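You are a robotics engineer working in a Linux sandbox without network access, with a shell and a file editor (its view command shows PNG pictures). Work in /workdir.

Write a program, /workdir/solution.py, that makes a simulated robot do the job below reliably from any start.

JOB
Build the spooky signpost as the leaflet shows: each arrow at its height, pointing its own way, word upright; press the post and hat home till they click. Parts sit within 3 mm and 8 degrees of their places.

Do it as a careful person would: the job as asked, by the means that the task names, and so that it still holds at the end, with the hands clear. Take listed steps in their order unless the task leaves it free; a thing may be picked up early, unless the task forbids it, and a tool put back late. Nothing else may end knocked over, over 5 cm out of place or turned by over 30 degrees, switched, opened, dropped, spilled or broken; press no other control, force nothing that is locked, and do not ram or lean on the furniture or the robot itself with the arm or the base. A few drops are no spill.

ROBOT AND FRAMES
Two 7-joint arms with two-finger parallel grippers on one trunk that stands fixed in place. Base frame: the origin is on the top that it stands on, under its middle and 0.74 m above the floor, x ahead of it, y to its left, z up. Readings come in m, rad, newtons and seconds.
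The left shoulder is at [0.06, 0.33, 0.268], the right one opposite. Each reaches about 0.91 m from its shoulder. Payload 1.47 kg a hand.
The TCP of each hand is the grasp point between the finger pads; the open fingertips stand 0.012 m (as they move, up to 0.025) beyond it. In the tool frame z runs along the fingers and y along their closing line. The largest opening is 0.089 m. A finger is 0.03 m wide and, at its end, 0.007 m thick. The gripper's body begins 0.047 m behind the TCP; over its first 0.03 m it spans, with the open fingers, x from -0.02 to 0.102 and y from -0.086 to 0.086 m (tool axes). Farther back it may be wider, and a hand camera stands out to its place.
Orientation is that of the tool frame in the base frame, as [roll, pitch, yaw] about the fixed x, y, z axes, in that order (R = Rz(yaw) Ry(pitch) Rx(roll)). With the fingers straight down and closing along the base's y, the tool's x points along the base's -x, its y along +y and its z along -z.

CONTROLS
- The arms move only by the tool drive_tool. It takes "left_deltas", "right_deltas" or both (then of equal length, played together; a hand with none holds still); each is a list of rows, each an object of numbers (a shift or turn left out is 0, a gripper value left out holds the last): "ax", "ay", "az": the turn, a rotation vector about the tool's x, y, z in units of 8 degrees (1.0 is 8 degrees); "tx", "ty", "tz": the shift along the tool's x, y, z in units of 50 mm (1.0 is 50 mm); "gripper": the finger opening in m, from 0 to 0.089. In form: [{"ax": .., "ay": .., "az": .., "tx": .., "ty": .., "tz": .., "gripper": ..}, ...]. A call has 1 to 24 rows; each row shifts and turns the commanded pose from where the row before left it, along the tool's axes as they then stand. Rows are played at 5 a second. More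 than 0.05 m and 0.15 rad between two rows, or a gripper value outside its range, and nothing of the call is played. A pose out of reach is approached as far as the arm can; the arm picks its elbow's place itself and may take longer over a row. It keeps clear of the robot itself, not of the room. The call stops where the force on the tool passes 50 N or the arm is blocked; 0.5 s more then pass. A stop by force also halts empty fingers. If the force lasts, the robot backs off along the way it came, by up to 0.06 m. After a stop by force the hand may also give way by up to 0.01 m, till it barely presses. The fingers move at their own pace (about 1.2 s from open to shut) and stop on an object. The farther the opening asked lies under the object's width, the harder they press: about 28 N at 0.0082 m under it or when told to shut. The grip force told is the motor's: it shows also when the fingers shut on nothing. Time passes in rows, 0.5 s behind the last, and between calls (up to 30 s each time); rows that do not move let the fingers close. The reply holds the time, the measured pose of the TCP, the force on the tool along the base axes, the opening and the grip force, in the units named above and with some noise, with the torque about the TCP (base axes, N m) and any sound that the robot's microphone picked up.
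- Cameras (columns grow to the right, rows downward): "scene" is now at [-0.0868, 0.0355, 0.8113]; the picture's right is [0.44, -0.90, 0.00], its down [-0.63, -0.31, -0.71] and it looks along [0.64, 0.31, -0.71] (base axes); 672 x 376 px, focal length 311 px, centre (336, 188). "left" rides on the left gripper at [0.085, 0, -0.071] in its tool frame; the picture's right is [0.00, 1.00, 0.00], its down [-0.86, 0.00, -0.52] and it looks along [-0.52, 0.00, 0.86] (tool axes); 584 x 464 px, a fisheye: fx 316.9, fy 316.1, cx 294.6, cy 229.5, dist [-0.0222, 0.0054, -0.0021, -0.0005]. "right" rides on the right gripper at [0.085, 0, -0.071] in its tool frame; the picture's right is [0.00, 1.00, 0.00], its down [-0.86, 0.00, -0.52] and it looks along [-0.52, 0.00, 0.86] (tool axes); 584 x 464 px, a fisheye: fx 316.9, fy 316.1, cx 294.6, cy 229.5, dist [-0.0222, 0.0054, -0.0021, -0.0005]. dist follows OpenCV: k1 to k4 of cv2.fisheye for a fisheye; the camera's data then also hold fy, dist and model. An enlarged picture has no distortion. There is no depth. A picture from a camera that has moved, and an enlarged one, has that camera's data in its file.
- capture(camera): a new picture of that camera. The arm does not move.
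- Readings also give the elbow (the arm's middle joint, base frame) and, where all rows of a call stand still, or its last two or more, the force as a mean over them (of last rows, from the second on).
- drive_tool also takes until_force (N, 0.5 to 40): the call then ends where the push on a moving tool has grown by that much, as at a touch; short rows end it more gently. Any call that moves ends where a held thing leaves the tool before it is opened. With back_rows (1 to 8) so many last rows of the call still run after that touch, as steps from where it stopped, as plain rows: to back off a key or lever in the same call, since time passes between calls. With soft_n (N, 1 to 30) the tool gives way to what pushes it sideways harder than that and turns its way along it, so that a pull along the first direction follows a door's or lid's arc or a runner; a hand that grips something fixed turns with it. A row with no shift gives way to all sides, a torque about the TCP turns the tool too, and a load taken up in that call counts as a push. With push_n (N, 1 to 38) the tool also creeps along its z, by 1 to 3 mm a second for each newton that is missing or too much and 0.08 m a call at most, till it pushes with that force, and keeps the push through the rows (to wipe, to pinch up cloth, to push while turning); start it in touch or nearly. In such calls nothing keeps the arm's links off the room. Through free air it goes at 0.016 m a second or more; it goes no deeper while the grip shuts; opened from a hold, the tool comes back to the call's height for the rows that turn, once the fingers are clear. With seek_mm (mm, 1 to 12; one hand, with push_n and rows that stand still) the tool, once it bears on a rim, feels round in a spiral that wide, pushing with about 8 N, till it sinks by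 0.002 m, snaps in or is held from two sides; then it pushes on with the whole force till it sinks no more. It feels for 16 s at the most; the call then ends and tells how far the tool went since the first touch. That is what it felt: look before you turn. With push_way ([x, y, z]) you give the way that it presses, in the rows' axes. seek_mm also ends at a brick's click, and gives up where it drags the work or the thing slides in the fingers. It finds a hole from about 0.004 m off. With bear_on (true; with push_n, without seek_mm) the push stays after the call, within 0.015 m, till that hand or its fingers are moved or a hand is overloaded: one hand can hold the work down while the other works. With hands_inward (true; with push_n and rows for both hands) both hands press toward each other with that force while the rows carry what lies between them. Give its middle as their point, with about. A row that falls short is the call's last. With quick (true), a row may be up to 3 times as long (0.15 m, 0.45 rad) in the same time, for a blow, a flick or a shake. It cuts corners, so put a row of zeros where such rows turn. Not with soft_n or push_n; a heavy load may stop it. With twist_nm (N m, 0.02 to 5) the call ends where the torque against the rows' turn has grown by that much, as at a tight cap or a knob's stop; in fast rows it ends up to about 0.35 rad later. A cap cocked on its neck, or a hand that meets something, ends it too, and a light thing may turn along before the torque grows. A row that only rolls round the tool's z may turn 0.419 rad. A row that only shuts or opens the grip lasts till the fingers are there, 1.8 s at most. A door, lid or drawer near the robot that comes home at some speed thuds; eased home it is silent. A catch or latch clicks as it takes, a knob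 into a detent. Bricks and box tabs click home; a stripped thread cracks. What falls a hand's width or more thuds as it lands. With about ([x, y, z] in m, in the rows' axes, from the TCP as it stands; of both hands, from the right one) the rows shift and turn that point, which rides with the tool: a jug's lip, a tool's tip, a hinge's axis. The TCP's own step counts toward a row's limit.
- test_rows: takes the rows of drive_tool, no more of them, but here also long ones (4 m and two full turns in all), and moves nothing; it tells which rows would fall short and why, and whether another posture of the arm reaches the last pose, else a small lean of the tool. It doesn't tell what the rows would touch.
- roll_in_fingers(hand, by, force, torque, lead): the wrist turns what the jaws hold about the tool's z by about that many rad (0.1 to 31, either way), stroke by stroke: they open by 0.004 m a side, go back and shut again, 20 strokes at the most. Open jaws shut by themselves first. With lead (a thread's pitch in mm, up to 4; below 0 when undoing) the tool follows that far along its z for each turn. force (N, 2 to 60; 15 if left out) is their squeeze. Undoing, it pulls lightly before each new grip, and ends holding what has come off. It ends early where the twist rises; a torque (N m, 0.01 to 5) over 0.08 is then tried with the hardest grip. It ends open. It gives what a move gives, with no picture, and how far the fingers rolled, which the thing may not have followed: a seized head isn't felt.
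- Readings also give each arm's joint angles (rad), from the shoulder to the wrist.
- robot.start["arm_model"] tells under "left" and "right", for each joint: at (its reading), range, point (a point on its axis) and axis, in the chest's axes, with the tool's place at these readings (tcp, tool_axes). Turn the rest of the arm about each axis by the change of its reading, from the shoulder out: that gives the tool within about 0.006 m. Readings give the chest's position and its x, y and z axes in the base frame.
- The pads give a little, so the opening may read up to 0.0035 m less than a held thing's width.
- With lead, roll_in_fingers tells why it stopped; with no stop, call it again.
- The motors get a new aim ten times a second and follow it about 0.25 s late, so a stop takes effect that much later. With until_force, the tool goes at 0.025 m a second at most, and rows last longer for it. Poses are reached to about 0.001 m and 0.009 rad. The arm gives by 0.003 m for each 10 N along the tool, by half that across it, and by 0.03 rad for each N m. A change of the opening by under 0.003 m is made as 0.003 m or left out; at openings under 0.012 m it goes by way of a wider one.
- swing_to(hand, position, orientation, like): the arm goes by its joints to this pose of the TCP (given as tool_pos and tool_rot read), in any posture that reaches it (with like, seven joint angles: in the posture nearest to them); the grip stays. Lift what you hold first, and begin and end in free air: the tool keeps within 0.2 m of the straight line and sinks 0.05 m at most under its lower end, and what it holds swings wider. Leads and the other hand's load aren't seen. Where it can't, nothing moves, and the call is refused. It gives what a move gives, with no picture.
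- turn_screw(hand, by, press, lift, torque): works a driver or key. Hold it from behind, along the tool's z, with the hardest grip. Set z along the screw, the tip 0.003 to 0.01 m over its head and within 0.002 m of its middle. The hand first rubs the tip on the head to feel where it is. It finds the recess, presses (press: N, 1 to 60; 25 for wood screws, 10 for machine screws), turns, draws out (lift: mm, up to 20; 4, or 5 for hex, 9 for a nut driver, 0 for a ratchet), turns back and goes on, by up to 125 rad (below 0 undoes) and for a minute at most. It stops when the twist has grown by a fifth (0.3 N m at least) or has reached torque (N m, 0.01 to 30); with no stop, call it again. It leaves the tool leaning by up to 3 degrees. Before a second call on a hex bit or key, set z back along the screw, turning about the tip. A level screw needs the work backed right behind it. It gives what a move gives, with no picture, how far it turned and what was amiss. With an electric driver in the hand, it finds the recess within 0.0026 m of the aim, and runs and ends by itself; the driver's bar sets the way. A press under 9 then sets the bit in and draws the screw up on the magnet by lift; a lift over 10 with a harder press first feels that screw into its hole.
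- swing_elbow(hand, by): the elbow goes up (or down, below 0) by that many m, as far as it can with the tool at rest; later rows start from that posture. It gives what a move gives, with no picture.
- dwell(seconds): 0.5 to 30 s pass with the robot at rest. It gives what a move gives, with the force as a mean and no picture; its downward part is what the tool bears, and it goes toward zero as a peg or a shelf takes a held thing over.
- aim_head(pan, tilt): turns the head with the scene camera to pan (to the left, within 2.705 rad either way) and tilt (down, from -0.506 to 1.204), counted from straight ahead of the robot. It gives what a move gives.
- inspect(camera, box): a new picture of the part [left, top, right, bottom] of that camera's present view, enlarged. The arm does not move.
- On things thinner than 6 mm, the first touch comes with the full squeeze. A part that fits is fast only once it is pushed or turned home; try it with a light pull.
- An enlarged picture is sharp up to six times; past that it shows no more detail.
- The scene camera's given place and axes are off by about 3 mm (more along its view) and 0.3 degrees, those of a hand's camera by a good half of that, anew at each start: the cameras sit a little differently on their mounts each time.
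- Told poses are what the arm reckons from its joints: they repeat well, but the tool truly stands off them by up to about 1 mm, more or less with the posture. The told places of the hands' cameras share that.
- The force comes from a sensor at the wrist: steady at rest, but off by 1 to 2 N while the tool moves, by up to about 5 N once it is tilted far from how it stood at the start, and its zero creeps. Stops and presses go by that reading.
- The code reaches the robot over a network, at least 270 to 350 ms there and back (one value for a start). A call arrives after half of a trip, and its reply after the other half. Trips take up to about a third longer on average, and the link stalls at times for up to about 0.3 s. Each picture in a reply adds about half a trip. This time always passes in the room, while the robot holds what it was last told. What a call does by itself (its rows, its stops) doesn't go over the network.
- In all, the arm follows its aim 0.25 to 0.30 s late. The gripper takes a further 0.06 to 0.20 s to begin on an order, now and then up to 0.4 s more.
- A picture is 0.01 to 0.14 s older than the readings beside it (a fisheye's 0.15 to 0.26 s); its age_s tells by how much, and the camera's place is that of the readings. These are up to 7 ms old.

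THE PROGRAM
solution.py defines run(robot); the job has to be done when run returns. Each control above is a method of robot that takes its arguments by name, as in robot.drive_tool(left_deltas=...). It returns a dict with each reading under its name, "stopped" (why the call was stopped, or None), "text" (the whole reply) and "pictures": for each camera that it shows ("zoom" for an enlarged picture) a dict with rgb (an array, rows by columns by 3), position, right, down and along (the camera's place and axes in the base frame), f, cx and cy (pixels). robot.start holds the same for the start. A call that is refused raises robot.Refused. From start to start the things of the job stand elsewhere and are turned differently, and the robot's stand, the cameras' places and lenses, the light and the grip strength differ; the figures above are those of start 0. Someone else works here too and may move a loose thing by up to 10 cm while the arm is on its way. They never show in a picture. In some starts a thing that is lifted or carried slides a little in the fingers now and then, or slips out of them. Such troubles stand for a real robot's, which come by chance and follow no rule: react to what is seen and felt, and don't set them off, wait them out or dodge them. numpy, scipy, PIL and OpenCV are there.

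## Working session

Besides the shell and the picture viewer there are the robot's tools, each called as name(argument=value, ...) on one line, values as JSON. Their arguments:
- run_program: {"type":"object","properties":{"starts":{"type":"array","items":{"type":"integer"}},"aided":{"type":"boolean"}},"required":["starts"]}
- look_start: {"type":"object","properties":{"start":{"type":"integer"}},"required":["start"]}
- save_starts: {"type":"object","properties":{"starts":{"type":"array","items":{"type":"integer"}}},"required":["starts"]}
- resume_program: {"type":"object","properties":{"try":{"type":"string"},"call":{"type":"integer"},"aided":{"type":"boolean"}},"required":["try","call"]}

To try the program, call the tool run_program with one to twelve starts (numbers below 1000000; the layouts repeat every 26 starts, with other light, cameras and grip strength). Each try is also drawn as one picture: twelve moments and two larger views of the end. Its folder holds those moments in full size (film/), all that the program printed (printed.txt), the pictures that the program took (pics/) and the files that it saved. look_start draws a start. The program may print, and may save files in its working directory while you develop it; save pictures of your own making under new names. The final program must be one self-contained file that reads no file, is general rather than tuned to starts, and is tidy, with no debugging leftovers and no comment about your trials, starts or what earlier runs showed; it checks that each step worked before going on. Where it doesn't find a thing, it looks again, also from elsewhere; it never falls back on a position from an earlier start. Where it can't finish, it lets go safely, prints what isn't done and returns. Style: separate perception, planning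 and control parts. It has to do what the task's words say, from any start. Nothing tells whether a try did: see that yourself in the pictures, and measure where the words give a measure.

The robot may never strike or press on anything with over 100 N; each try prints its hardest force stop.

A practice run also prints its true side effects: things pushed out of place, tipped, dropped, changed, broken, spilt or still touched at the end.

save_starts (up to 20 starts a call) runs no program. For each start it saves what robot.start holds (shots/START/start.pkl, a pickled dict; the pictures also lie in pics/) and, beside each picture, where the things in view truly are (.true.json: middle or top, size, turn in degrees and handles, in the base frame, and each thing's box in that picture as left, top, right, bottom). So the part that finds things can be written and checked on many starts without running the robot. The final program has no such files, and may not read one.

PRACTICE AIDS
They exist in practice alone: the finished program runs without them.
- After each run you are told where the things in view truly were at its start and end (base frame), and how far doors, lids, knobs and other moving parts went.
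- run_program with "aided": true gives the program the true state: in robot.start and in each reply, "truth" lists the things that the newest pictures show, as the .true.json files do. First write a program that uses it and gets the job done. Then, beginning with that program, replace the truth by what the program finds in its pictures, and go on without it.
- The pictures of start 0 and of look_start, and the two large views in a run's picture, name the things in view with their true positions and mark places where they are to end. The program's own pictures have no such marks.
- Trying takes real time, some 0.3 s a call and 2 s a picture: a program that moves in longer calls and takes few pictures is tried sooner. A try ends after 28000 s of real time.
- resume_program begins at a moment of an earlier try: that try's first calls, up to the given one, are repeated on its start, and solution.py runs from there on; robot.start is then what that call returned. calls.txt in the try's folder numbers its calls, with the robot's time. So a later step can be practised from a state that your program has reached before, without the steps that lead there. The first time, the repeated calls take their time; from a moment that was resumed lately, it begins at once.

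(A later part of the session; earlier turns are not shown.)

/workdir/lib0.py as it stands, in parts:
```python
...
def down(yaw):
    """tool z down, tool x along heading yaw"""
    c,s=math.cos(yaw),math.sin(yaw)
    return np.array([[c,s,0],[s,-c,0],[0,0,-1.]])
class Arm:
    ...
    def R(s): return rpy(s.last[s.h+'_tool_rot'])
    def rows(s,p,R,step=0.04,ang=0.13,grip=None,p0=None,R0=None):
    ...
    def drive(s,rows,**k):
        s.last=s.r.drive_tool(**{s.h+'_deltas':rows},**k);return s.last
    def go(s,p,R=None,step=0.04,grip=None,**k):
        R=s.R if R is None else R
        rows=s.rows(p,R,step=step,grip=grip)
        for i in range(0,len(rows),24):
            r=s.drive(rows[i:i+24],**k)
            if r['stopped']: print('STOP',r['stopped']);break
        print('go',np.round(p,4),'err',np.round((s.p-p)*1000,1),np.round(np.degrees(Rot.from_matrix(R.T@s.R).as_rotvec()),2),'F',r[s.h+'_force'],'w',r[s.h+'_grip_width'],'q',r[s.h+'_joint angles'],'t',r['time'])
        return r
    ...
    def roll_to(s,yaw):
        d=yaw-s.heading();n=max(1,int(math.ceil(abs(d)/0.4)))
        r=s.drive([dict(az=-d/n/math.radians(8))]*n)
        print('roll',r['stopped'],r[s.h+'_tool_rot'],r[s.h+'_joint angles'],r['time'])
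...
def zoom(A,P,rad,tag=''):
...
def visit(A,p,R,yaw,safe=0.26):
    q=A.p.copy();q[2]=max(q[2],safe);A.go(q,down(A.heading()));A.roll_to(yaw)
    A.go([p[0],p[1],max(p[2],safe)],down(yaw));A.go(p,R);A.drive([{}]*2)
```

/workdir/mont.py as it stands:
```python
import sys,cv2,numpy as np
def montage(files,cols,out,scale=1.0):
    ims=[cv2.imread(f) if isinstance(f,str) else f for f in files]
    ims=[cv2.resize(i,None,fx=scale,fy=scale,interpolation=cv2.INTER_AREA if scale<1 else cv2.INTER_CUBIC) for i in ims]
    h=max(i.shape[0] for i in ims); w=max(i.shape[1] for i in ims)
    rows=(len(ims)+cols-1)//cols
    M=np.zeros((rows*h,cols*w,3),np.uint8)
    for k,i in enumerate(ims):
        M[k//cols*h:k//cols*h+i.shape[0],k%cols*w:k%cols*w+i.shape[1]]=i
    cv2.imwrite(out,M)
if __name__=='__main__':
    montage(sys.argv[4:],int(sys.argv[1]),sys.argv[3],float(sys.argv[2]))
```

View /workdir/v/a.png

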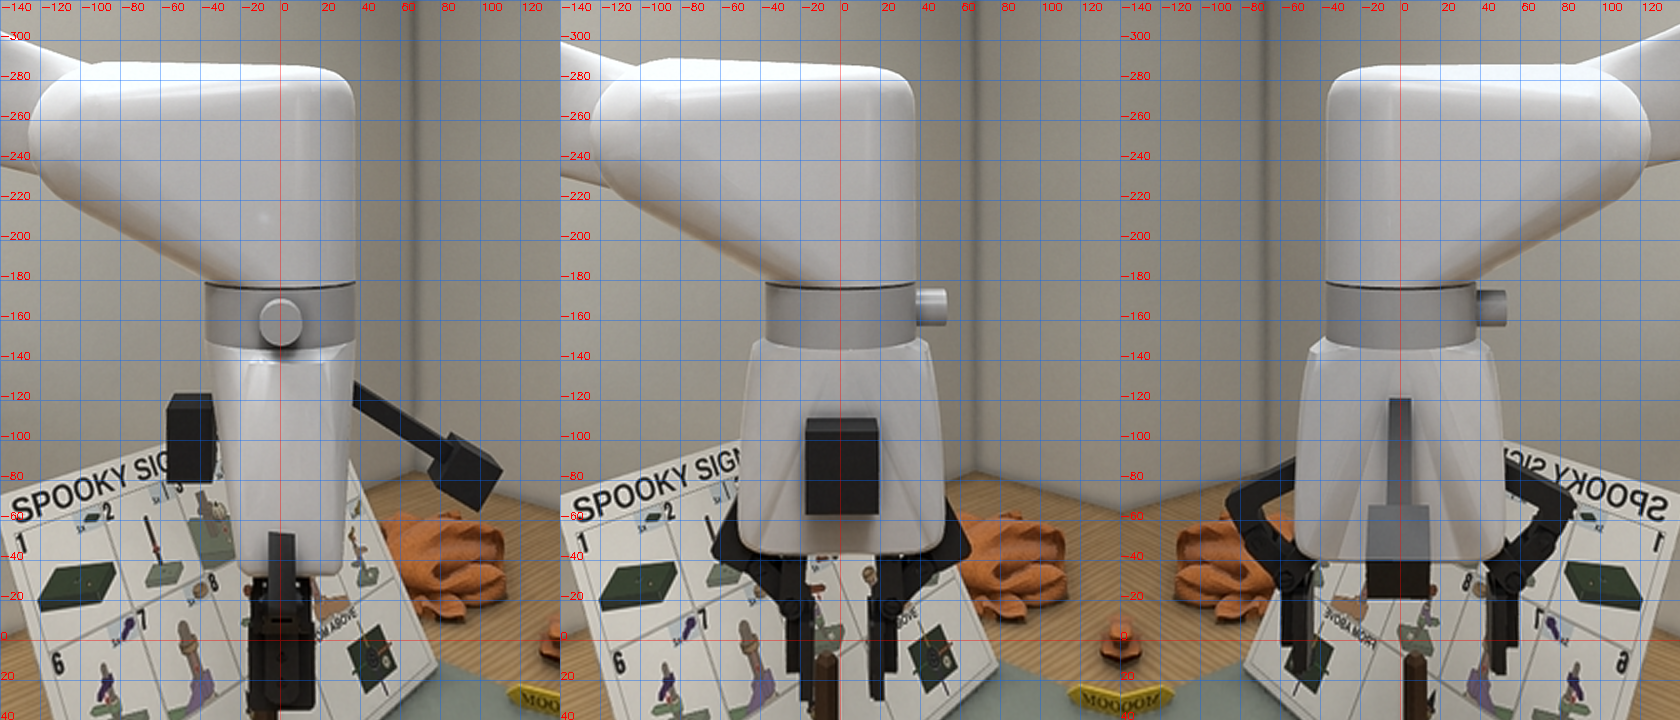

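```bash
cd /workdir
cat lib0.py > solution.py; cat >> solution.py <<'E'
def run(robot):
    import json
    T={t['name']:t for t in robot.start['truth']}
    b=T['signpost base'];yaw=math.radians(b['yaw']);o=np.array(b['centre'][:2]+[0])
    K=Rot.from_euler('z',yaw).as_matrix()
    W=lambda *q:o+K@np.array(q)
    L=Arm(robot,'left');Rr=Arm(robot,'right');rad=math.radians
    L.go(L.p*[1,1,0]+[0,0,0.36],L.R)
    L.roll_to(0)
    Rr.drive([dict(az=rad(90)/12/rad(8))]*12)
    Rr.go([0.45,-0.08,0.25],down(rad(90))@Rot.from_euler('y',rad(100)).as_matrix())
    def short(r):
        print('   ',{k:v for k,v in r.items() if k not in('text','truth','pictures') and not k.startswith(('right','chest','head')) and 'elbow' not in k and 'joint a' not in k})
    def shot(tag,z,r_):
        r=L.drive([{}]*2);Rr.last=r
        zoom(Rr,L.p+L.R[:,2]*z,r_,tag)
        json.dump([r['left_tool_pos'],r['left_tool_rot'],r['left_grip_width']],open(tag+'_L.json','w'))
    def settle(p,R):
        for i in range(3):
            L.drive(L.rows(p,R)+[{}]);print('   settle',np.round((L.p-p)*1000,2),np.round(np.degrees(Rot.from_matrix(R.T@L.R).as_rotvec()),2))
    for n,P,w in (('pump',W(-.073,-.12,.006+.024+.003),.028),('hat',W(.03,-.189,.006+.024+.004),.026)):
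        L.drive([dict(gripper=w+.014)])
        visit(L,P+[0,0,.05],down(0),0,0.22);L.go(P,step=0.01);settle(P,down(0))
        short(L.drive([dict(gripper=0.0)]))
        L.go(P+[0,0,0.3]);zoom(L,L.p+[0,0,-.015],.03,n+'_hand')
        L.go([0.45,0.14,0.36],down(0));shot(n+'_side',0.012,0.03)
        L.roll_to(rad(90));L.go([0.45,0.14,0.36],down(rad(90))@Rot.from_euler('y',rad(-50)).as_matrix());shot(n+'_under',0.02,0.03)
        visit(L,P+[0,0,.05],down(0),0,0.3);L.go(P+[0,0,0.0005],step=0.01);short(L.drive([dict(gripper=w+.014)]));L.go(P+[0,0,0.2])
    y=yaw-rad(90);P=W(-.12,.075,.16)
    L.drive([dict(gripper=.03)]);visit(L,P+[0,0,.08],down(y),y,0.26);L.go(P,step=0.01);settle(P,down(y))
    short(L.drive([dict(gripper=0.0)]));L.go(P+[0,0,0.04],step=0.005);short(L.last);L.go(P+[0,0,0.3])
    L.go([0.45,0.14,0.5],down(y));shot('post_side',0.14,0.03);zoom(L,L.p+[0,0,-.15],.03,'post_hand')
    P=W(0,0,.16+.022+.004);L.go(P+[0,0,.2]);L.go(P,step=0.02);settle(P,down(y));zoom(L,W(0,0,.028),.03,'post_over')
    short(L.drive([dict(tz=0.02)]*24,until_force=5))
    zoom(L,W(0,0,.028),.03,'post_touch')
    r=L.drive([{}]*4,push_n=30,seek_mm=4);short(r);print(r['text'])
    short(L.drive([{}]*3))
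    short(L.drive([dict(gripper=.03)]));L.go(L.p+[0,0,.08]);zoom(L,W(0,0,.1),.1,'post_in')
E
```

```text
(no output)
```

run_program(starts=[0], aided=true)

```text
start 0: the program ran to its end; ended at 160 s after 90 calls; force stops 0; side effects: none; picture: runs/010_start0/film.png
truly, at the start (base frame, m): signpost base middle [0.545, 0.42, 0.021], turned 50.0 degrees; ghost pumpkin middle [0.59, 0.287, 0.019], turned 106.0 degrees; arrow sign middle [0.409, 0.293, 0.016], turned 49.0 degrees; spacer ring middle [0.59, 0.179, 0.011], turned -32.0 degrees; arrow sign middle [0.698, 0.487, 0.016], turned 50.0 degrees; spacer ring middle [0.486, 0.164, 0.009], turned -60.0 degrees; arrow sign middle [0.508, 0.242, 0.016], turned 106.0 degrees; spacer ring middle [0.618, 0.384, 0.011], turned 126.0 degrees; arrow sign middle [0.683, 0.587, 0.016], turned 155.0 degrees; square post middle [0.41, 0.376, 0.095], turned 50.0 degrees; witch hat middle [0.709, 0.321, 0.032], turned -93.0 degrees; spooky signpost leaflet middle [0.377, 0.561, 0.139], turned 50.0 degrees; spooky signpost kit board middle [0.499, 0.459, 0.011], turned 50.0 degrees
truly, at the end (base frame, m): signpost base middle [0.544, 0.42, 0.021], turned 50.0 degrees; ghost pumpkin middle [0.589, 0.288, 0.019], turned 105.0 degrees; arrow sign middle [0.409, 0.293, 0.016], turned 49.0 degrees; spacer ring middle [0.59, 0.179, 0.011], turned -32.0 degrees; arrow sign middle [0.698, 0.487, 0.016], turned 50.0 degrees; spacer ring middle [0.486, 0.164, 0.009], turned -60.0 degrees; arrow sign middle [0.508, 0.242, 0.016], turned 106.0 degrees; spacer ring middle [0.618, 0.384, 0.011], turned 126.0 degrees; arrow sign middle [0.683, 0.587, 0.016], turned 155.0 degrees; square post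 middle [0.544, 0.42, 0.103], turned 50.0 degrees; witch hat middle [0.708, 0.321, 0.032], turned -98.0 degrees; spooky signpost kit board middle [0.499, 0.459, 0.011], turned 50.0 degrees; spooky signpost leaflet middle [0.377, 0.561, 0.139], turned 50.0 degrees; folded orange t-shirt middle [0.832, 0.684, 0.031], turned 46.0 degrees
 154.3, 'left_tool_pos': [0.5446, 0.4203, 0.1628], 'left_tool_rot': [3.127, 0.011, -0.695], 'left_force': [-0.2, -0.3, -7.2], 'left_mean force': [-2.35, -0.59, 8.1], 'left_moment': [0.04, -0.04, -0.01], 'left_grip_width': 0.0121, 'left_grip_force': 28.1, "left joints allow a turn about the tool's z of": [2.269, -3.84], 'the left tool went since the first touch': [-0.0014, 0.0001, -0.0168], 'heard': 'snap', 'stopped in row 4 (left hand)': 'it sank and bears again, or is held from two sides; the commanded pose is now the measured one'}
time: 154.3
left_tool_pos: [0.5446, 0.4203, 0.1628]
left_tool_rot: [3.127, 0.011, -0.695]
left_force: [-0.2, -0.3, -7.2]
left_mean force: [-2.35, -0.59, 8.1]
left_moment: [0.04, -0.04, -0.01]
left_grip_width: 0.0121
left_grip_force: 28.1
left_joint angles: [-0.387, 0.164, 0.213, 2.037, -0.04, 0.963, -0.848]
left_elbow: [0.1551, 0.3569, 0.549]
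right_tool_pos: [0.4498, -0.0799, 0.2498]
right_tool_rot: [0.002, -1.396, -1.573]
right_force: [0.5, -1.0, 2.5]
right_mean force: [0.52, -1.03, 2.59]
right_moment: [-0.4, -0.01, 0.06]
right_grip_width: 0.0889
right_grip_force: 0.1
right_joint angles: [0.26, 0.262, -0.284, 2.402, 1.676, 1.794, -2.641]
right_elbow: [0.184, -0.3119, 0.538]
left joints allow a turn about the tool's z of: [2.269, -3.84]
the left tool went since the first touch: [-0.0014, 0.0001, -0.0168]
chest position: [-0.0, 0.0001, 0.2679]
chest axes: [[1.0, 0.0, -0.0001], [0.0, 1.0, -0.0001], [0.0001, 0.0001, 1.0]]
head pan, tilt: [0.452, 0.784]
heard: snap
stopped in row 4 (left hand): it sank and bears again, or is held from two sides; the commanded pose is now the measured one
    {'stopped': None, 'time': 155.8, 'left_tool_pos': [0.5461, 0.4207, 0.1648], 'left_tool_rot': [3.131, 0.009, -0.695], 'left_force': [-0.2, -0.3, -7.1], 'left_mean force': [-0.23, -0.21, -7.04], 'left_moment': [0.04, -0.05, -0.01], 'left_grip_width': 0.0121, 'left_grip_force': 27.8, "left joints allow a turn about the tool's z of": [2.269, -3.84]}
    {'stopped': None, 'time': 157.8, 'left_tool_pos': [0.5461, 0.4208, 0.1648], 'left_tool_rot': [3.131, 0.009, -0.695], 'left_force': [-0.2, -0.2, -0.4], 'left_mean force': [-0.32, -0.32, -2.05], 'left_moment': [0.03, -0.04, -0.01], 'left_grip_width': 0.03, 'left_grip_force': 0.1, "left joints allow a turn about the tool's z of": [2.269, -3.84]}
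go [0.5461 0.4208 0.2448] err [-0.5  0.1  2.7] [ 0.23  0.12 -0.06] F [-0.2, -0.2, -0.4] w 0.03 q [-0.386, 0.077, 0.208, 1.892, -0.017, 1.183, -0.866] t 159.4
```

```bash
cd /workdir; D=runs/010_start0; grep -v "^roll" $D/printed.txt | grep -E "settle|stopped'" | cut -c1-420 | sed "s/left_//g" | head -24; python3 mont.py 4 0.75 v/a.png $D/pump_{hand,side,under}.png $D/post_side.png $D/hat_{hand,side,under}.png $D/post_{hand,over,touch,in}.png
```

```text
   settle [ 0.3  -0.74  0.4 ] [ 0.21  0.29 -0.17]
   settle [-0.1   0.36  0.5 ] [-0.09 -0.11  0.29]
   settle [ 0.2  -0.64 -0.5 ] [ 0.09  0.29 -0.23]
    {'stopped': None, 'time': 29.4, 'tool_pos': [0.5902, 0.2863, 0.0325], 'tool_rot': [-3.14, -0.005, 0.004], 'force': [0.4, -0.1, -0.1], 'mean force': [0.16, -0.1, -0.15], 'moment': [0.0, 0.06, 0.0], 'grip_width': 0.0265, 'grip_force': 27.4, "left joints allow a turn about the tool's z of": [3.84, -3.665]}
    {'stopped': None, 'time': 58.8, 'tool_pos': [0.5891, 0.2873, 0.0327], 'tool_rot': [-3.141, -0.002, 0.0], 'force': [-0.2, 0.1, -0.1], 'mean force': [-0.16, 0.04, -0.11], 'moment': [-0.02, -0.03, 0.0], 'grip_width': 0.0421, 'grip_force': 0.0, "left joints allow a turn about the tool's z of": [3.84, -3.665]}
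   settle [0.63 0.01 0.4 ] [-0.32  0.23  0.  ]
   settle [-0.27 -0.39 -0.7 ] [0.21 0.   0.  ]
   settle [ 0.63 -0.19  0.2 ] [0.21 0.   0.  ]
    {'stopped': None, 'time': 77.5, 'tool_pos': [0.7097, 0.3213, 0.0341], 'tool_rot': [-3.138, 0.0, 0.0], 'force': [-0.1, -0.4, -0.3], 'mean force': [-0.08, -0.18, -0.29], 'moment': [0.04, -0.01, -0.01], 'grip_width': 0.0261, 'grip_force': 27.9, "left joints allow a turn about the tool's z of": [3.491, -3.316]}
    {'stopped': None, 'time': 105.3, 'tool_pos': [0.7085, 0.3204, 0.0348], 'tool_rot': [-3.139, -0.002, -0.005], 'force': [0.0, -0.2, -0.2], 'mean force': [-0.01, -0.19, -0.34], 'moment': [0.04, 0.0, -0.01], 'grip_width': 0.0402, 'grip_force': 0.0, "left joints allow a turn about the tool's z of": [3.491, -3.316]}
   settle [0.49 0.02 0.  ] [ 0.03 -0.11 -0.18]
   settle [-0.11  1.02 -0.2 ] [-0.21  0.4   0.39]
   settle [0.49 0.02 0.2 ] [-0.02 -0.11 -0.18]
    {'stopped': None, 'time': 126.0, 'tool_pos': [0.4099, 0.3761, 0.1599], 'tool_rot': [-3.142, 0.002, -0.695], 'force': [0.1, -0.1, -0.3], 'mean force': [0.1, -0.13, -0.22], 'moment': [0.06, 0.0, -0.01], 'grip_width': 0.0121, 'grip_force': 28.5, "left joints allow a turn about the tool's z of": [2.269, -4.712]}
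    {'stopped': None, 'time': 128.7, 'tool_pos': [0.411, 0.3764, 0.2008], 'tool_rot': [-3.142, 0.002, -0.695], 'force': [0.1, -0.3, -0.3], 'moment': [0.04, 0.01, -0.01], 'grip_width': 0.0121, 'grip_force': 28.0, "left joints allow a turn about the tool's z of": [2.269, -4.712]}
   settle [ 0.4 -0.2  0.3] [-0.02  0.   -0.29]
   settle [0.1 0.5 0. ] [0.03 0.   0.16]
   settle [0.2 0.5 0. ] [0.03 0.   0.16]
    {'stopped': "stopped in row 11 (left hand): the force on the tool changed by as much as was asked; the commanded pose now lies on the row's line, as far along as the tool got", 'time': 150.6, 'tool_pos': [0.5455, 0.4198, 0.18], 'tool_rot': [-3.141, 0.0, -0.695], 'force': [-0.2, -0.3, -0.2], 'moment': [0.05, -0.03, 0.0], 'grip_width': 0.0121, 'grip_force': 27.9, "left joints allow a t
    {'stopped': 'stopped in row 4 (left hand): it sank and bears again, or is held from two sides; the commanded pose is now the measured one', 'time': 154.3, 'tool_pos': [0.5446, 0.4203, 0.1628], 'tool_rot': [3.127, 0.011, -0.695], 'force': [-0.2, -0.3, -7.2], 'mean force': [-2.35, -0.59, 8.1], 'moment': [0.04, -0.04, -0.01], 'grip_width': 0.0121, 'grip_force': 28.1, "left joints a
    {'stopped': None, 'time': 155.8, 'tool_pos': [0.5461, 0.4207, 0.1648], 'tool_rot': [3.131, 0.009, -0.695], 'force': [-0.2, -0.3, -7.1], 'mean force': [-0.23, -0.21, -7.04], 'moment': [0.04, -0.05, -0.01], 'grip_width': 0.0121, 'grip_force': 27.8, "left joints allow a turn about the tool's z of": [2.269, -3.84]}
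    {'stopped': None, 'time': 157.8, 'tool_pos': [0.5461, 0.4208, 0.1648], 'tool_rot': [3.131, 0.009, -0.695], 'force': [-0.2, -0.2, -0.4], 'mean force': [-0.32, -0.32, -2.05], 'moment': [0.03, -0.04, -0.01], 'grip_width': 0.03, 'grip_force': 0.1, "left joints allow a turn about the tool's z of": [2.269, -3.84]}
```

View /workdir/v/a.png

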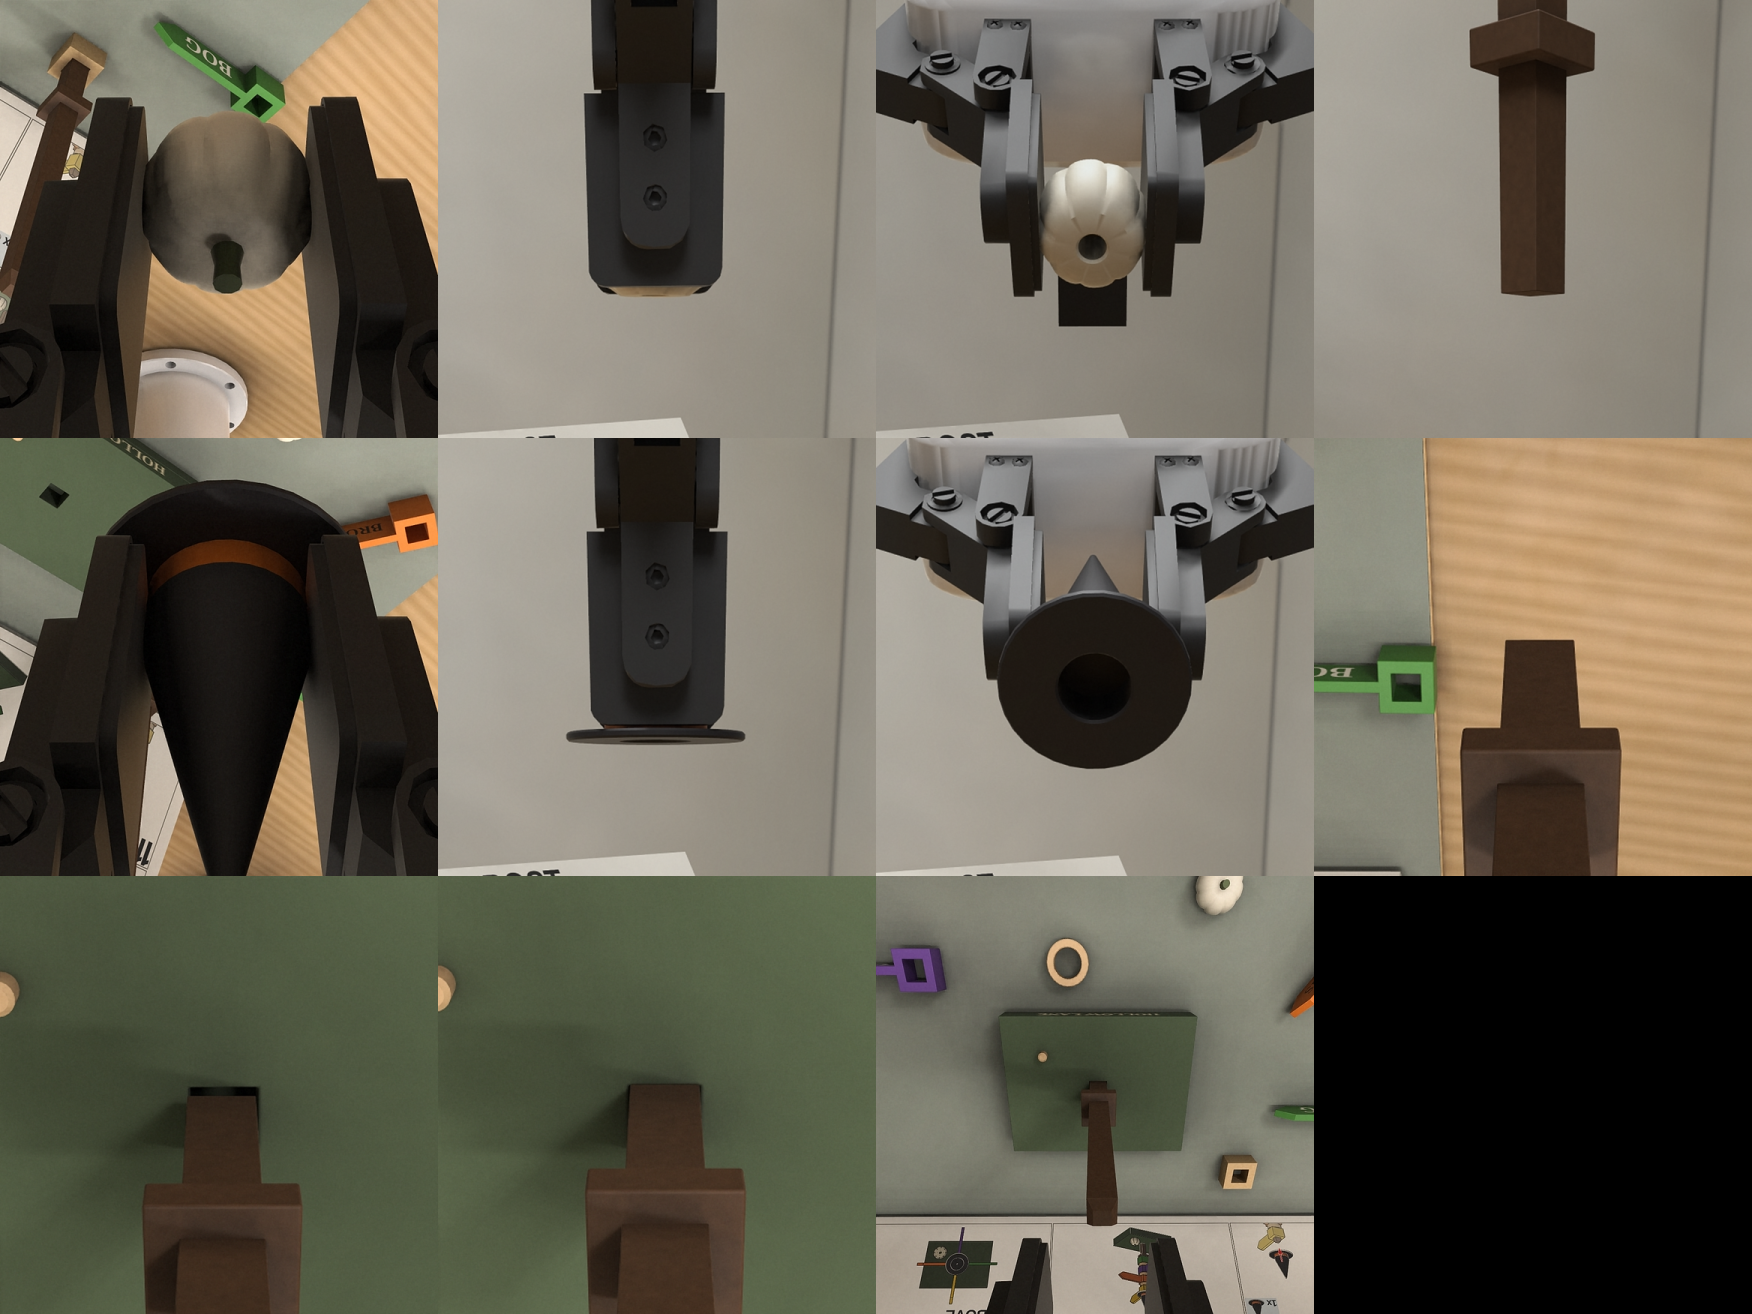

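```bash
cd /workdir; cat lib0.py > solution.py; cat >> solution.py <<'E'
def run(robot):
    yaw=math.radians(50);o=np.array([0.545,0.42,0])
    K=Rot.from_euler('z',yaw).as_matrix()
    W=lambda *q:o+K@np.array(q)
    L=Arm(robot,'left');rad=math.radians
    print(robot.start.keys())
    L.drive([{}])
    def short(r):
        print('   ',{k[5:] if k.startswith('left') else k:v for k,v in r.items() if k not in('text','truth','pictures') and not k.startswith(('right','chest','head')) and 'elbow' not in k and 'joint' not in k})
    for ax in ('tx','ty','tz'):
        p0=L.p;out=[]
        for s in [1]*8+[-1]*8:
            L.drive([{ax:s*0.0002/0.05},{}]);out.append(np.round(L.R.T@(L.p-p0)*1000,1).tolist())
        print(ax,out)
    def zm(P,r,tag):
        uv=np.array([294,330]);z=robot.inspect(camera='left',box=r)
    top=W(-0.0003,0.0005,0.192)
    for n,P,w,h in (('arrow',W(.1158,-.074,.006+.024+.002),.0235,.02),('ring',W(.019,-.079,.006+.024+.0015),.027,.01)):
        L.drive([dict(gripper=w+.014)])
        visit(L,P+[0,0,.05],down(yaw),yaw,0.26);L.go(P,step=0.01)
        short(L.drive([dict(gripper=0.0)]))
        L.go(P+[0,0,0.23]);Q=top+[0,0,P[2]-.006+.025];L.go(Q);L.go(Q)
        robot.inspect(camera='left',box=[224,200,364,340])
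        short(L.drive([dict(tz=0.1)]*4+[dict(tz=0.03)]*8+[dict(tz=0.1)]*11,until_force=6))
        robot.inspect(camera='left',box=[224,200,364,400])
        short(L.drive([dict(gripper=w+.014)]));r=robot.dwell(seconds=1);short(r)
        L.go(Q);r=robot.inspect(camera='left',box=[204,100,384,320]);print([t for t in r['truth'] if n in t['name']])
E
```

```text
(no output)
```

resume_program(try="010_start0", call=89, aided=true)

```text
start 0: the program ran to its end; ended at 286 s after 85 calls; force stops 0; side effects: none; picture: runs/011_start0/film.png
truly, at the start (base frame, m): signpost base middle [0.545, 0.42, 0.021], turned 50.0 degrees; ghost pumpkin middle [0.59, 0.287, 0.019], turned 106.0 degrees; arrow sign middle [0.409, 0.293, 0.016], turned 49.0 degrees; spacer ring middle [0.59, 0.179, 0.011], turned -32.0 degrees; arrow sign middle [0.698, 0.487, 0.016], turned 50.0 degrees; spacer ring middle [0.486, 0.164, 0.009], turned -60.0 degrees; arrow sign middle [0.508, 0.242, 0.016], turned 106.0 degrees; spacer ring middle [0.618, 0.384, 0.011], turned 126.0 degrees; arrow sign middle [0.683, 0.587, 0.016], turned 155.0 degrees; square post middle [0.41, 0.376, 0.095], turned 50.0 degrees; witch hat middle [0.709, 0.321, 0.032], turned -93.0 degrees; spooky signpost leaflet middle [0.377, 0.561, 0.139], turned 50.0 degrees; spooky signpost kit board middle [0.499, 0.459, 0.011], turned 50.0 degrees
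truly, at the end (base frame, m): signpost base middle [0.544, 0.42, 0.021], turned 50.0 degrees; ghost pumpkin middle [0.589, 0.288, 0.019], turned 105.0 degrees; arrow sign middle [0.409, 0.293, 0.016], turned 49.0 degrees; spacer ring middle [0.591, 0.179, 0.011], turned -32.0 degrees; arrow sign middle [0.566, 0.446, 0.081], turned 50.0 degrees; spacer ring middle [0.486, 0.164, 0.009], turned -60.0 degrees; arrow sign middle [0.508, 0.242, 0.016], turned 106.0 degrees; spacer ring middle [0.617, 0.384, 0.011], turned 126.0 degrees; arrow sign middle [0.683, 0.587, 0.016], turned 155.0 degrees; square post middle [0.544, 0.42, 0.103], turned 50.0 degrees; witch hat middle [0.708, 0.321, 0.032], turned -98.0 degrees; spooky signpost kit board middle [0.499, 0.459, 0.011], turned 50.0 degrees; spooky signpost leaflet middle [0.377, 0.561, 0.139], turned 50.0 degrees; folded orange t-shirt middle [0.832, 0.684, 0.031], turned 46.0 degrees; folded orange t-shirt middle [0.823, 0.688, 0.01], turned 44.0 degrees
21.7] w 0.0433 q [-0.222, 0.56, 0.147, 1.84, -0.136, 0.757, 0.876] t 268.2
    {'stopped': None, 'time': 269.9, 'tool_pos': [0.6217, 0.3837, 0.0403], 'tool_rot': [3.136, -0.009, 0.873], 'force': [-1.4, -0.3, 13.7], 'mean force': [-4.98, -0.56, 17.91], 'moment': [-0.12, 0.05, 0.0], 'grip_width': 0.0, 'grip_force': 21.6}
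STOP stopped in row 3 (left hand): the held thing left the tool; the commanded pose is now the measured one
go [0.6177 0.3838 0.2615] err [  -0.3   -0.4 -145.8] [ 0.41 -0.23 -0.  ] F [-0.4, -0.2, 0.2] w 0.0 q [-0.239, 0.424, 0.162, 1.82, -0.091, 0.902, 0.84] t 271.4
go [0.5444 0.4201 0.2425] err [ 0.3  0.2 -1.1] [ 0.11 -0.11 -0.06] F [-0.1, -0.3, -0.2] w 0.0 q [-0.314, 0.07, 0.136, 1.92, -0.016, 1.152, 0.702] t 274.0
go [0.5444 0.4201 0.2425] err [0.3 0.3 0.6] [0. 0. 0.] F [-0.3, -0.2, -0.4] w 0.0 q [-0.314, 0.068, 0.136, 1.918, -0.016, 1.155, 0.702] t 275.2
    {'stopped': "stopped in row 12 (left hand): the force on the tool changed by as much as was asked; the commanded pose now lies on the row's line, as far along as the tool got", 'time': 279.1, 'tool_pos': [0.5449, 0.4204, 0.2167], 'tool_rot': [-3.138, -0.003, 0.873], 'force': [-0.4, -0.1, 0.6], 'moment': [0.0, -0.03, -0.01], 'grip_width': 0.0, 'grip_force': 22.1, 'stopped in row 12 (left hand)': "the force on the tool changed by as much as was asked; the commanded pose now lies on the row's line, as far along as the tool got"}
    {'stopped': None, 'time': 282.1, 'tool_pos': [0.5449, 0.4202, 0.2177], 'tool_rot': [-3.138, -0.003, 0.874], 'force': [-0.2, -0.2, 0.0], 'mean force': [-0.26, -0.1, 0.14], 'moment': [0.03, -0.03, -0.01], 'grip_width': 0.0413, 'grip_force': 0.1}
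    {'stopped': None, 'time': 283.9, 'tool_pos': [0.5448, 0.4201, 0.2174], 'tool_rot': [-3.138, -0.003, 0.874], 'force': [-0.3, -0.1, 0.1], 'mean force': [-0.26, -0.16, 0.01], 'moment': [0.02, -0.04, -0.01], 'grip_width': 0.0413, 'grip_force': 0.0}
go [0.5444 0.4201 0.2425] err [-0.4 -0.2 -0.4] [0. 0. 0.] F [-0.1, -0.1, -0.3] w 0.0413 q [-0.309, 0.066, 0.131, 1.923, -0.014, 1.152, 0.702] t 285.1
[{'name': 'spacer ring', 'centre': [0.591, 0.179, 0.011], 'size': [0.027, 0.027, 0.01], 'yaw': -32.0, 'tilt': 0, 'foot_top_z': [0.006, 0.016]}, {'name': 'spacer ring', 'centre': [0.486, 0.164, 0.009], 'size': [0.027, 0.027, 0.01], 'yaw': -60.0, 'tilt': 21, 'foot_top_z': [-0.002, 0.02]}, {'name': 'spacer ring', 'centre': [0.617, 0.384, 0.011], 'size': [0.027, 0.027, 0.01], 'yaw': 126.0, 'tilt': 0, 'foot_top_z': [0.006, 0.016]}]
```

```bash
cd /workdir; D=runs/011_start0; cut -c1-520 $D/printed.txt | head -26; ls $D/pics/*zoom.png; python3 mont.py 3 0.7 v/a.png $(ls $D/pics/*zoom.png | tail -6)
```

```text
dict_keys(['stopped', 'text', 'time', 'left_tool_pos', 'left_tool_rot', 'left_force', 'left_moment', 'left_grip_width', 'left_grip_force', 'left_joint angles', 'left_elbow', 'right_tool_pos', 'right_tool_rot', 'right_force', 'right_moment', 'right_grip_width', 'right_grip_force', 'right_joint angles', 'right_elbow', "left joints allow a turn about the tool's z of", 'chest position', 'chest axes', 'head pan, tilt', 'truth', 'pictures', 'arm_model'])
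tx [[-0.1, -0.1, -0.1], [-0.1, -0.1, -0.1], [0.9, 0.3, -0.2], [0.8, 0.2, -0.1], [0.8, 0.2, -0.1], [0.8, 0.2, -0.1], [0.8, 0.2, -0.1], [2.5, -0.3, -0.1], [2.4, -0.3, -0.1], [1.2, -0.6, 0.1], [0.8, 0.2, -0.0], [0.8, 0.1, 0.1], [0.9, 0.2, -0.0], [0.9, 0.2, -0.0], [-0.1, -0.3, -0.0], [-0.1, -0.3, -0.0]]
ty [[0.0, 0.0, 0.0], [0.0, 0.0, 0.0], [0.1, 0.1, 0.0], [-0.3, 1.0, 0.1], [-0.3, 1.0, 0.1], [-0.3, 1.0, 0.1], [0.5, 1.5, 0.3], [0.5, 1.5, 0.3], [0.5, 1.5, 0.3], [0.5, 1.5, 0.3], [0.5, 1.5, 0.3], [0.5, 1.5, 0.3], [0.4, 1.5, 0.3], [0.1, -0.1, 0.2], [0.1, 0.1, 0.3], [0.1, 0.1, 0.3]]
tz [[0.0, 0.0, 0.0], [0.0, 0.0, 0.0], [0.0, 0.0, 0.0], [0.0, 0.0, 0.0], [-0.1, -0.0, 1.2], [-0.1, -0.0, 1.1], [-0.1, -0.0, 1.1], [-0.1, -0.0, 1.1], [-0.1, -0.0, 1.1], [-0.1, -0.0, 1.1], [-0.1, -0.0, 1.1], [-0.1, -0.0, 1.1], [-0.0, -0.4, -0.1], [-0.1, -0.3, -0.0], [-0.1, -0.3, -0.0], [-0.1, -0.3, -0.0]]
go [0.5459 0.421  0.26  ] err [-0.6  0.1  0.6] [-0.21  0.23  0.  ] F [-0.2, -0.2, -0.3] w 0.0378 q [-0.387, 0.061, 0.206, 1.876, -0.007, 1.206, -0.873] t 226.1
roll None [3.136, -0.002, 0.878] [-0.33, 0.059, 0.148, 1.88, -0.007, 1.201, 0.698] 227.8
go [0.6761 0.4611 0.26  ] err [ 0.1 -0.6 -0.5] [-0.03 -0.23  0.21] F [-0.3, 0.0, -0.1] w 0.0378 q [-0.29, 0.581, 0.124, 1.15, -0.066, 1.415, 0.695] t 230.3
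go [0.6761 0.4611 0.082 ] err [-0.5  0.4  0.6] [0.09 0.   0.21] F [-0.3, -0.1, -0.2] w 0.0378 q [-0.311, 0.698, 0.131, 1.478, -0.103, 0.972, 0.719] t 232.4
go [0.6761 0.4611 0.032 ] err [-0.2  0.5 -0.9] [ 0.11 -0.   -0.  ] F [-0.2, -0.3, 0.1] w 0.0378 q [-0.302, 0.78, 0.119, 1.497, -0.11, 0.873, 0.723] t 236.5
    {'stopped': None, 'time': 238.2, 'tool_pos': [0.6759, 0.4615, 0.0315], 'tool_rot': [-3.142, 0.0, 0.869], 'force': [-0.3, -0.4, 0.4], 'mean force': [-0.2, -0.23, 0.22], 'moment': [0.04, -0.04, 0.0], 'grip_width': 0.0242, 'grip_force': 28.6}
go [0.6761 0.4611 0.262 ] err [ 0.7 -0.5 -0.9] [ 0.11 -0.   -0.  ] F [-0.2, -0.1, -0.5] w 0.0242 q [-0.283, 0.581, 0.117, 1.147, -0.065, 1.417, 0.695] t 241.1
go [0.5444 0.4201 0.243 ] err [ 1.4 -0.7  1.1] [-0.11  0.    0.  ] F [0.0, -0.1, -0.2] w 0.0242 q [-0.3, 0.072, 0.122, 1.911, -0.01, 1.161, 0.695] t 243.5
go [0.5444 0.4201 0.243 ] err [-0.3 -0.2  0. ] [0. 0. 0.] F [-0.2, -0.1, -0.1] w 0.0242 q [-0.302, 0.068, 0.122, 1.918, -0.009, 1.157, 0.693] t 244.6
    {'stopped': None, 'time': 250.7, 'tool_pos': [0.5441, 0.4201, 0.1559], 'tool_rot': [-3.142, 0.0, 0.869], 'force': [1.6, -1.9, 0.5], 'moment': [-0.01, -0.05, -0.01], 'grip_width': 0.0242, 'grip_force': 27.4}
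    {'stopped': None, 'time': 252.7, 'tool_pos': [0.544, 0.4202, 0.1558], 'tool_rot': [-3.142, 0.0, 0.869], 'force': [-0.1, -0.1, 0.0], 'mean force': [0.35, -0.58, 0.07], 'moment': [0.02, -0.03, -0.01], 'grip_width': 0.0371, 'grip_force': 0.0}
    {'stopped': None, 'time': 254.6, 'tool_pos': [0.544, 0.4202, 0.1558], 'tool_rot': [-3.142, 0.0, 0.869], 'force': [-0.1, -0.2, 0.1], 'mean force': [-0.1, -0.24, -0.05], 'moment': [0.03, -0.01, -0.01], 'grip_width': 0.0371, 'grip_force': 0.1}
go [0.5444 0.4201 0.243 ] err [0.1 0.  0.3] [0. 0. 0.] F [0.3, -0.1, -0.4] w 0.0371 q [-0.29, 0.068, 0.108, 1.918, -0.007, 1.157, 0.691] t 256.0
[{'name': 'arrow sign', 'centre': [0.409, 0.293, 0.016], 'size': [0.092, 0.024, 0.02], 'yaw': 49.0, 'tilt': 0, 'foot_top_z': [0.006, 0.026]}, {'name': 'arrow sign', 'centre': [0.566, 0.446, 0.081], 'size': [0.092, 0.024, 0.02], 'yaw': 50.0, 'tilt': 2, 'foot_top_z': [0.07, 0.093]}, {'name': 'arrow sign', 'centre': [0.508, 0.242, 0.016], 'size': [0.092, 0.024, 0.02], 'yaw': 106.0, 'tilt': 0, 'foot_top_z': [0.006, 0.026]}, {'name': 'arrow sign', 'centre': [0.683, 0.587, 0.016], 'size': [0.092, 0.024, 0.02], 'yaw': 155
go [0.5447 0.4201 0.26  ] err [-0.2  0.1 -0.3] [-0.02 -0.11 -0.  ] F [-0.5, -0.1, -1.0] w 0.0413 q [-0.29, 0.059, 0.108, 1.88, -0.007, 1.204, 0.689] t 259.5
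roll None [-3.142, 0.0, 0.869] [-0.29, 0.056, 0.108, 1.883, -0.005, 1.204, 0.691] 261.4
go [0.6177 0.3838 0.26  ] err [ 0.4  0.7 -1. ] [ 0.02 -0.06 -0.31] F [-0.5, -0.4, -0.1] w 0.0413 q [-0.278, 0.298, 0.213, 1.578, -0.065, 1.272, 0.824] t 263.0
go [0.6177 0.3838 0.0815] err [-0.3  0.9  0.9] [0.09 0.   0.1 ] F [-0.3, 0.0, 0.2] w 0.0413 q [-0.251, 0.48, 0.171, 1.843, -0.11, 0.829, 0.846] t 264.9
go [0.6177 0.3838 0.0315] err [ 2.1 -0.5 11.9] [ 0.8   0.28 -0.17] F [-8.5, -2.2, 21.7] w 0.0433 q [-0.222, 0.56, 0.147, 1.84, -0.136, 0.757, 0.876] t 268.2
    {'stopped': None, 'time': 269.9, 'tool_pos': [0.6217, 0.3837, 0.0403], 'tool_rot': [3.136, -0.009, 0.873], 'force': [-1.4, -0.3, 13.7], 'mean force': [-4.98, -0.56, 17.91], 'moment': [-0.12, 0.05, 0.0], 'grip_width': 0.0, 'grip_force': 21.6}
STOP stopped in row 3 (left hand): the held thing left the tool; the commanded pose is now the measured one
go [0.6177 0.3838 0.2615] err [  -0.3   -0.4 -145.8] [ 0.41 -0.23 -0.  ] F [-0.4, -0.2, 0.2] w 0.0 q [-0.239, 0.424, 0.162, 1.82, -0.091, 0.902, 0.84] t 271.4
runs/011_start0/pics/183_zoom.png
runs/011_start0/pics/185_zoom.png
runs/011_start0/pics/190_zoom.png
runs/011_start0/pics/203_zoom.png
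runs/011_start0/pics/206_zoom.png
runs/011_start0/pics/210_zoom.png
```

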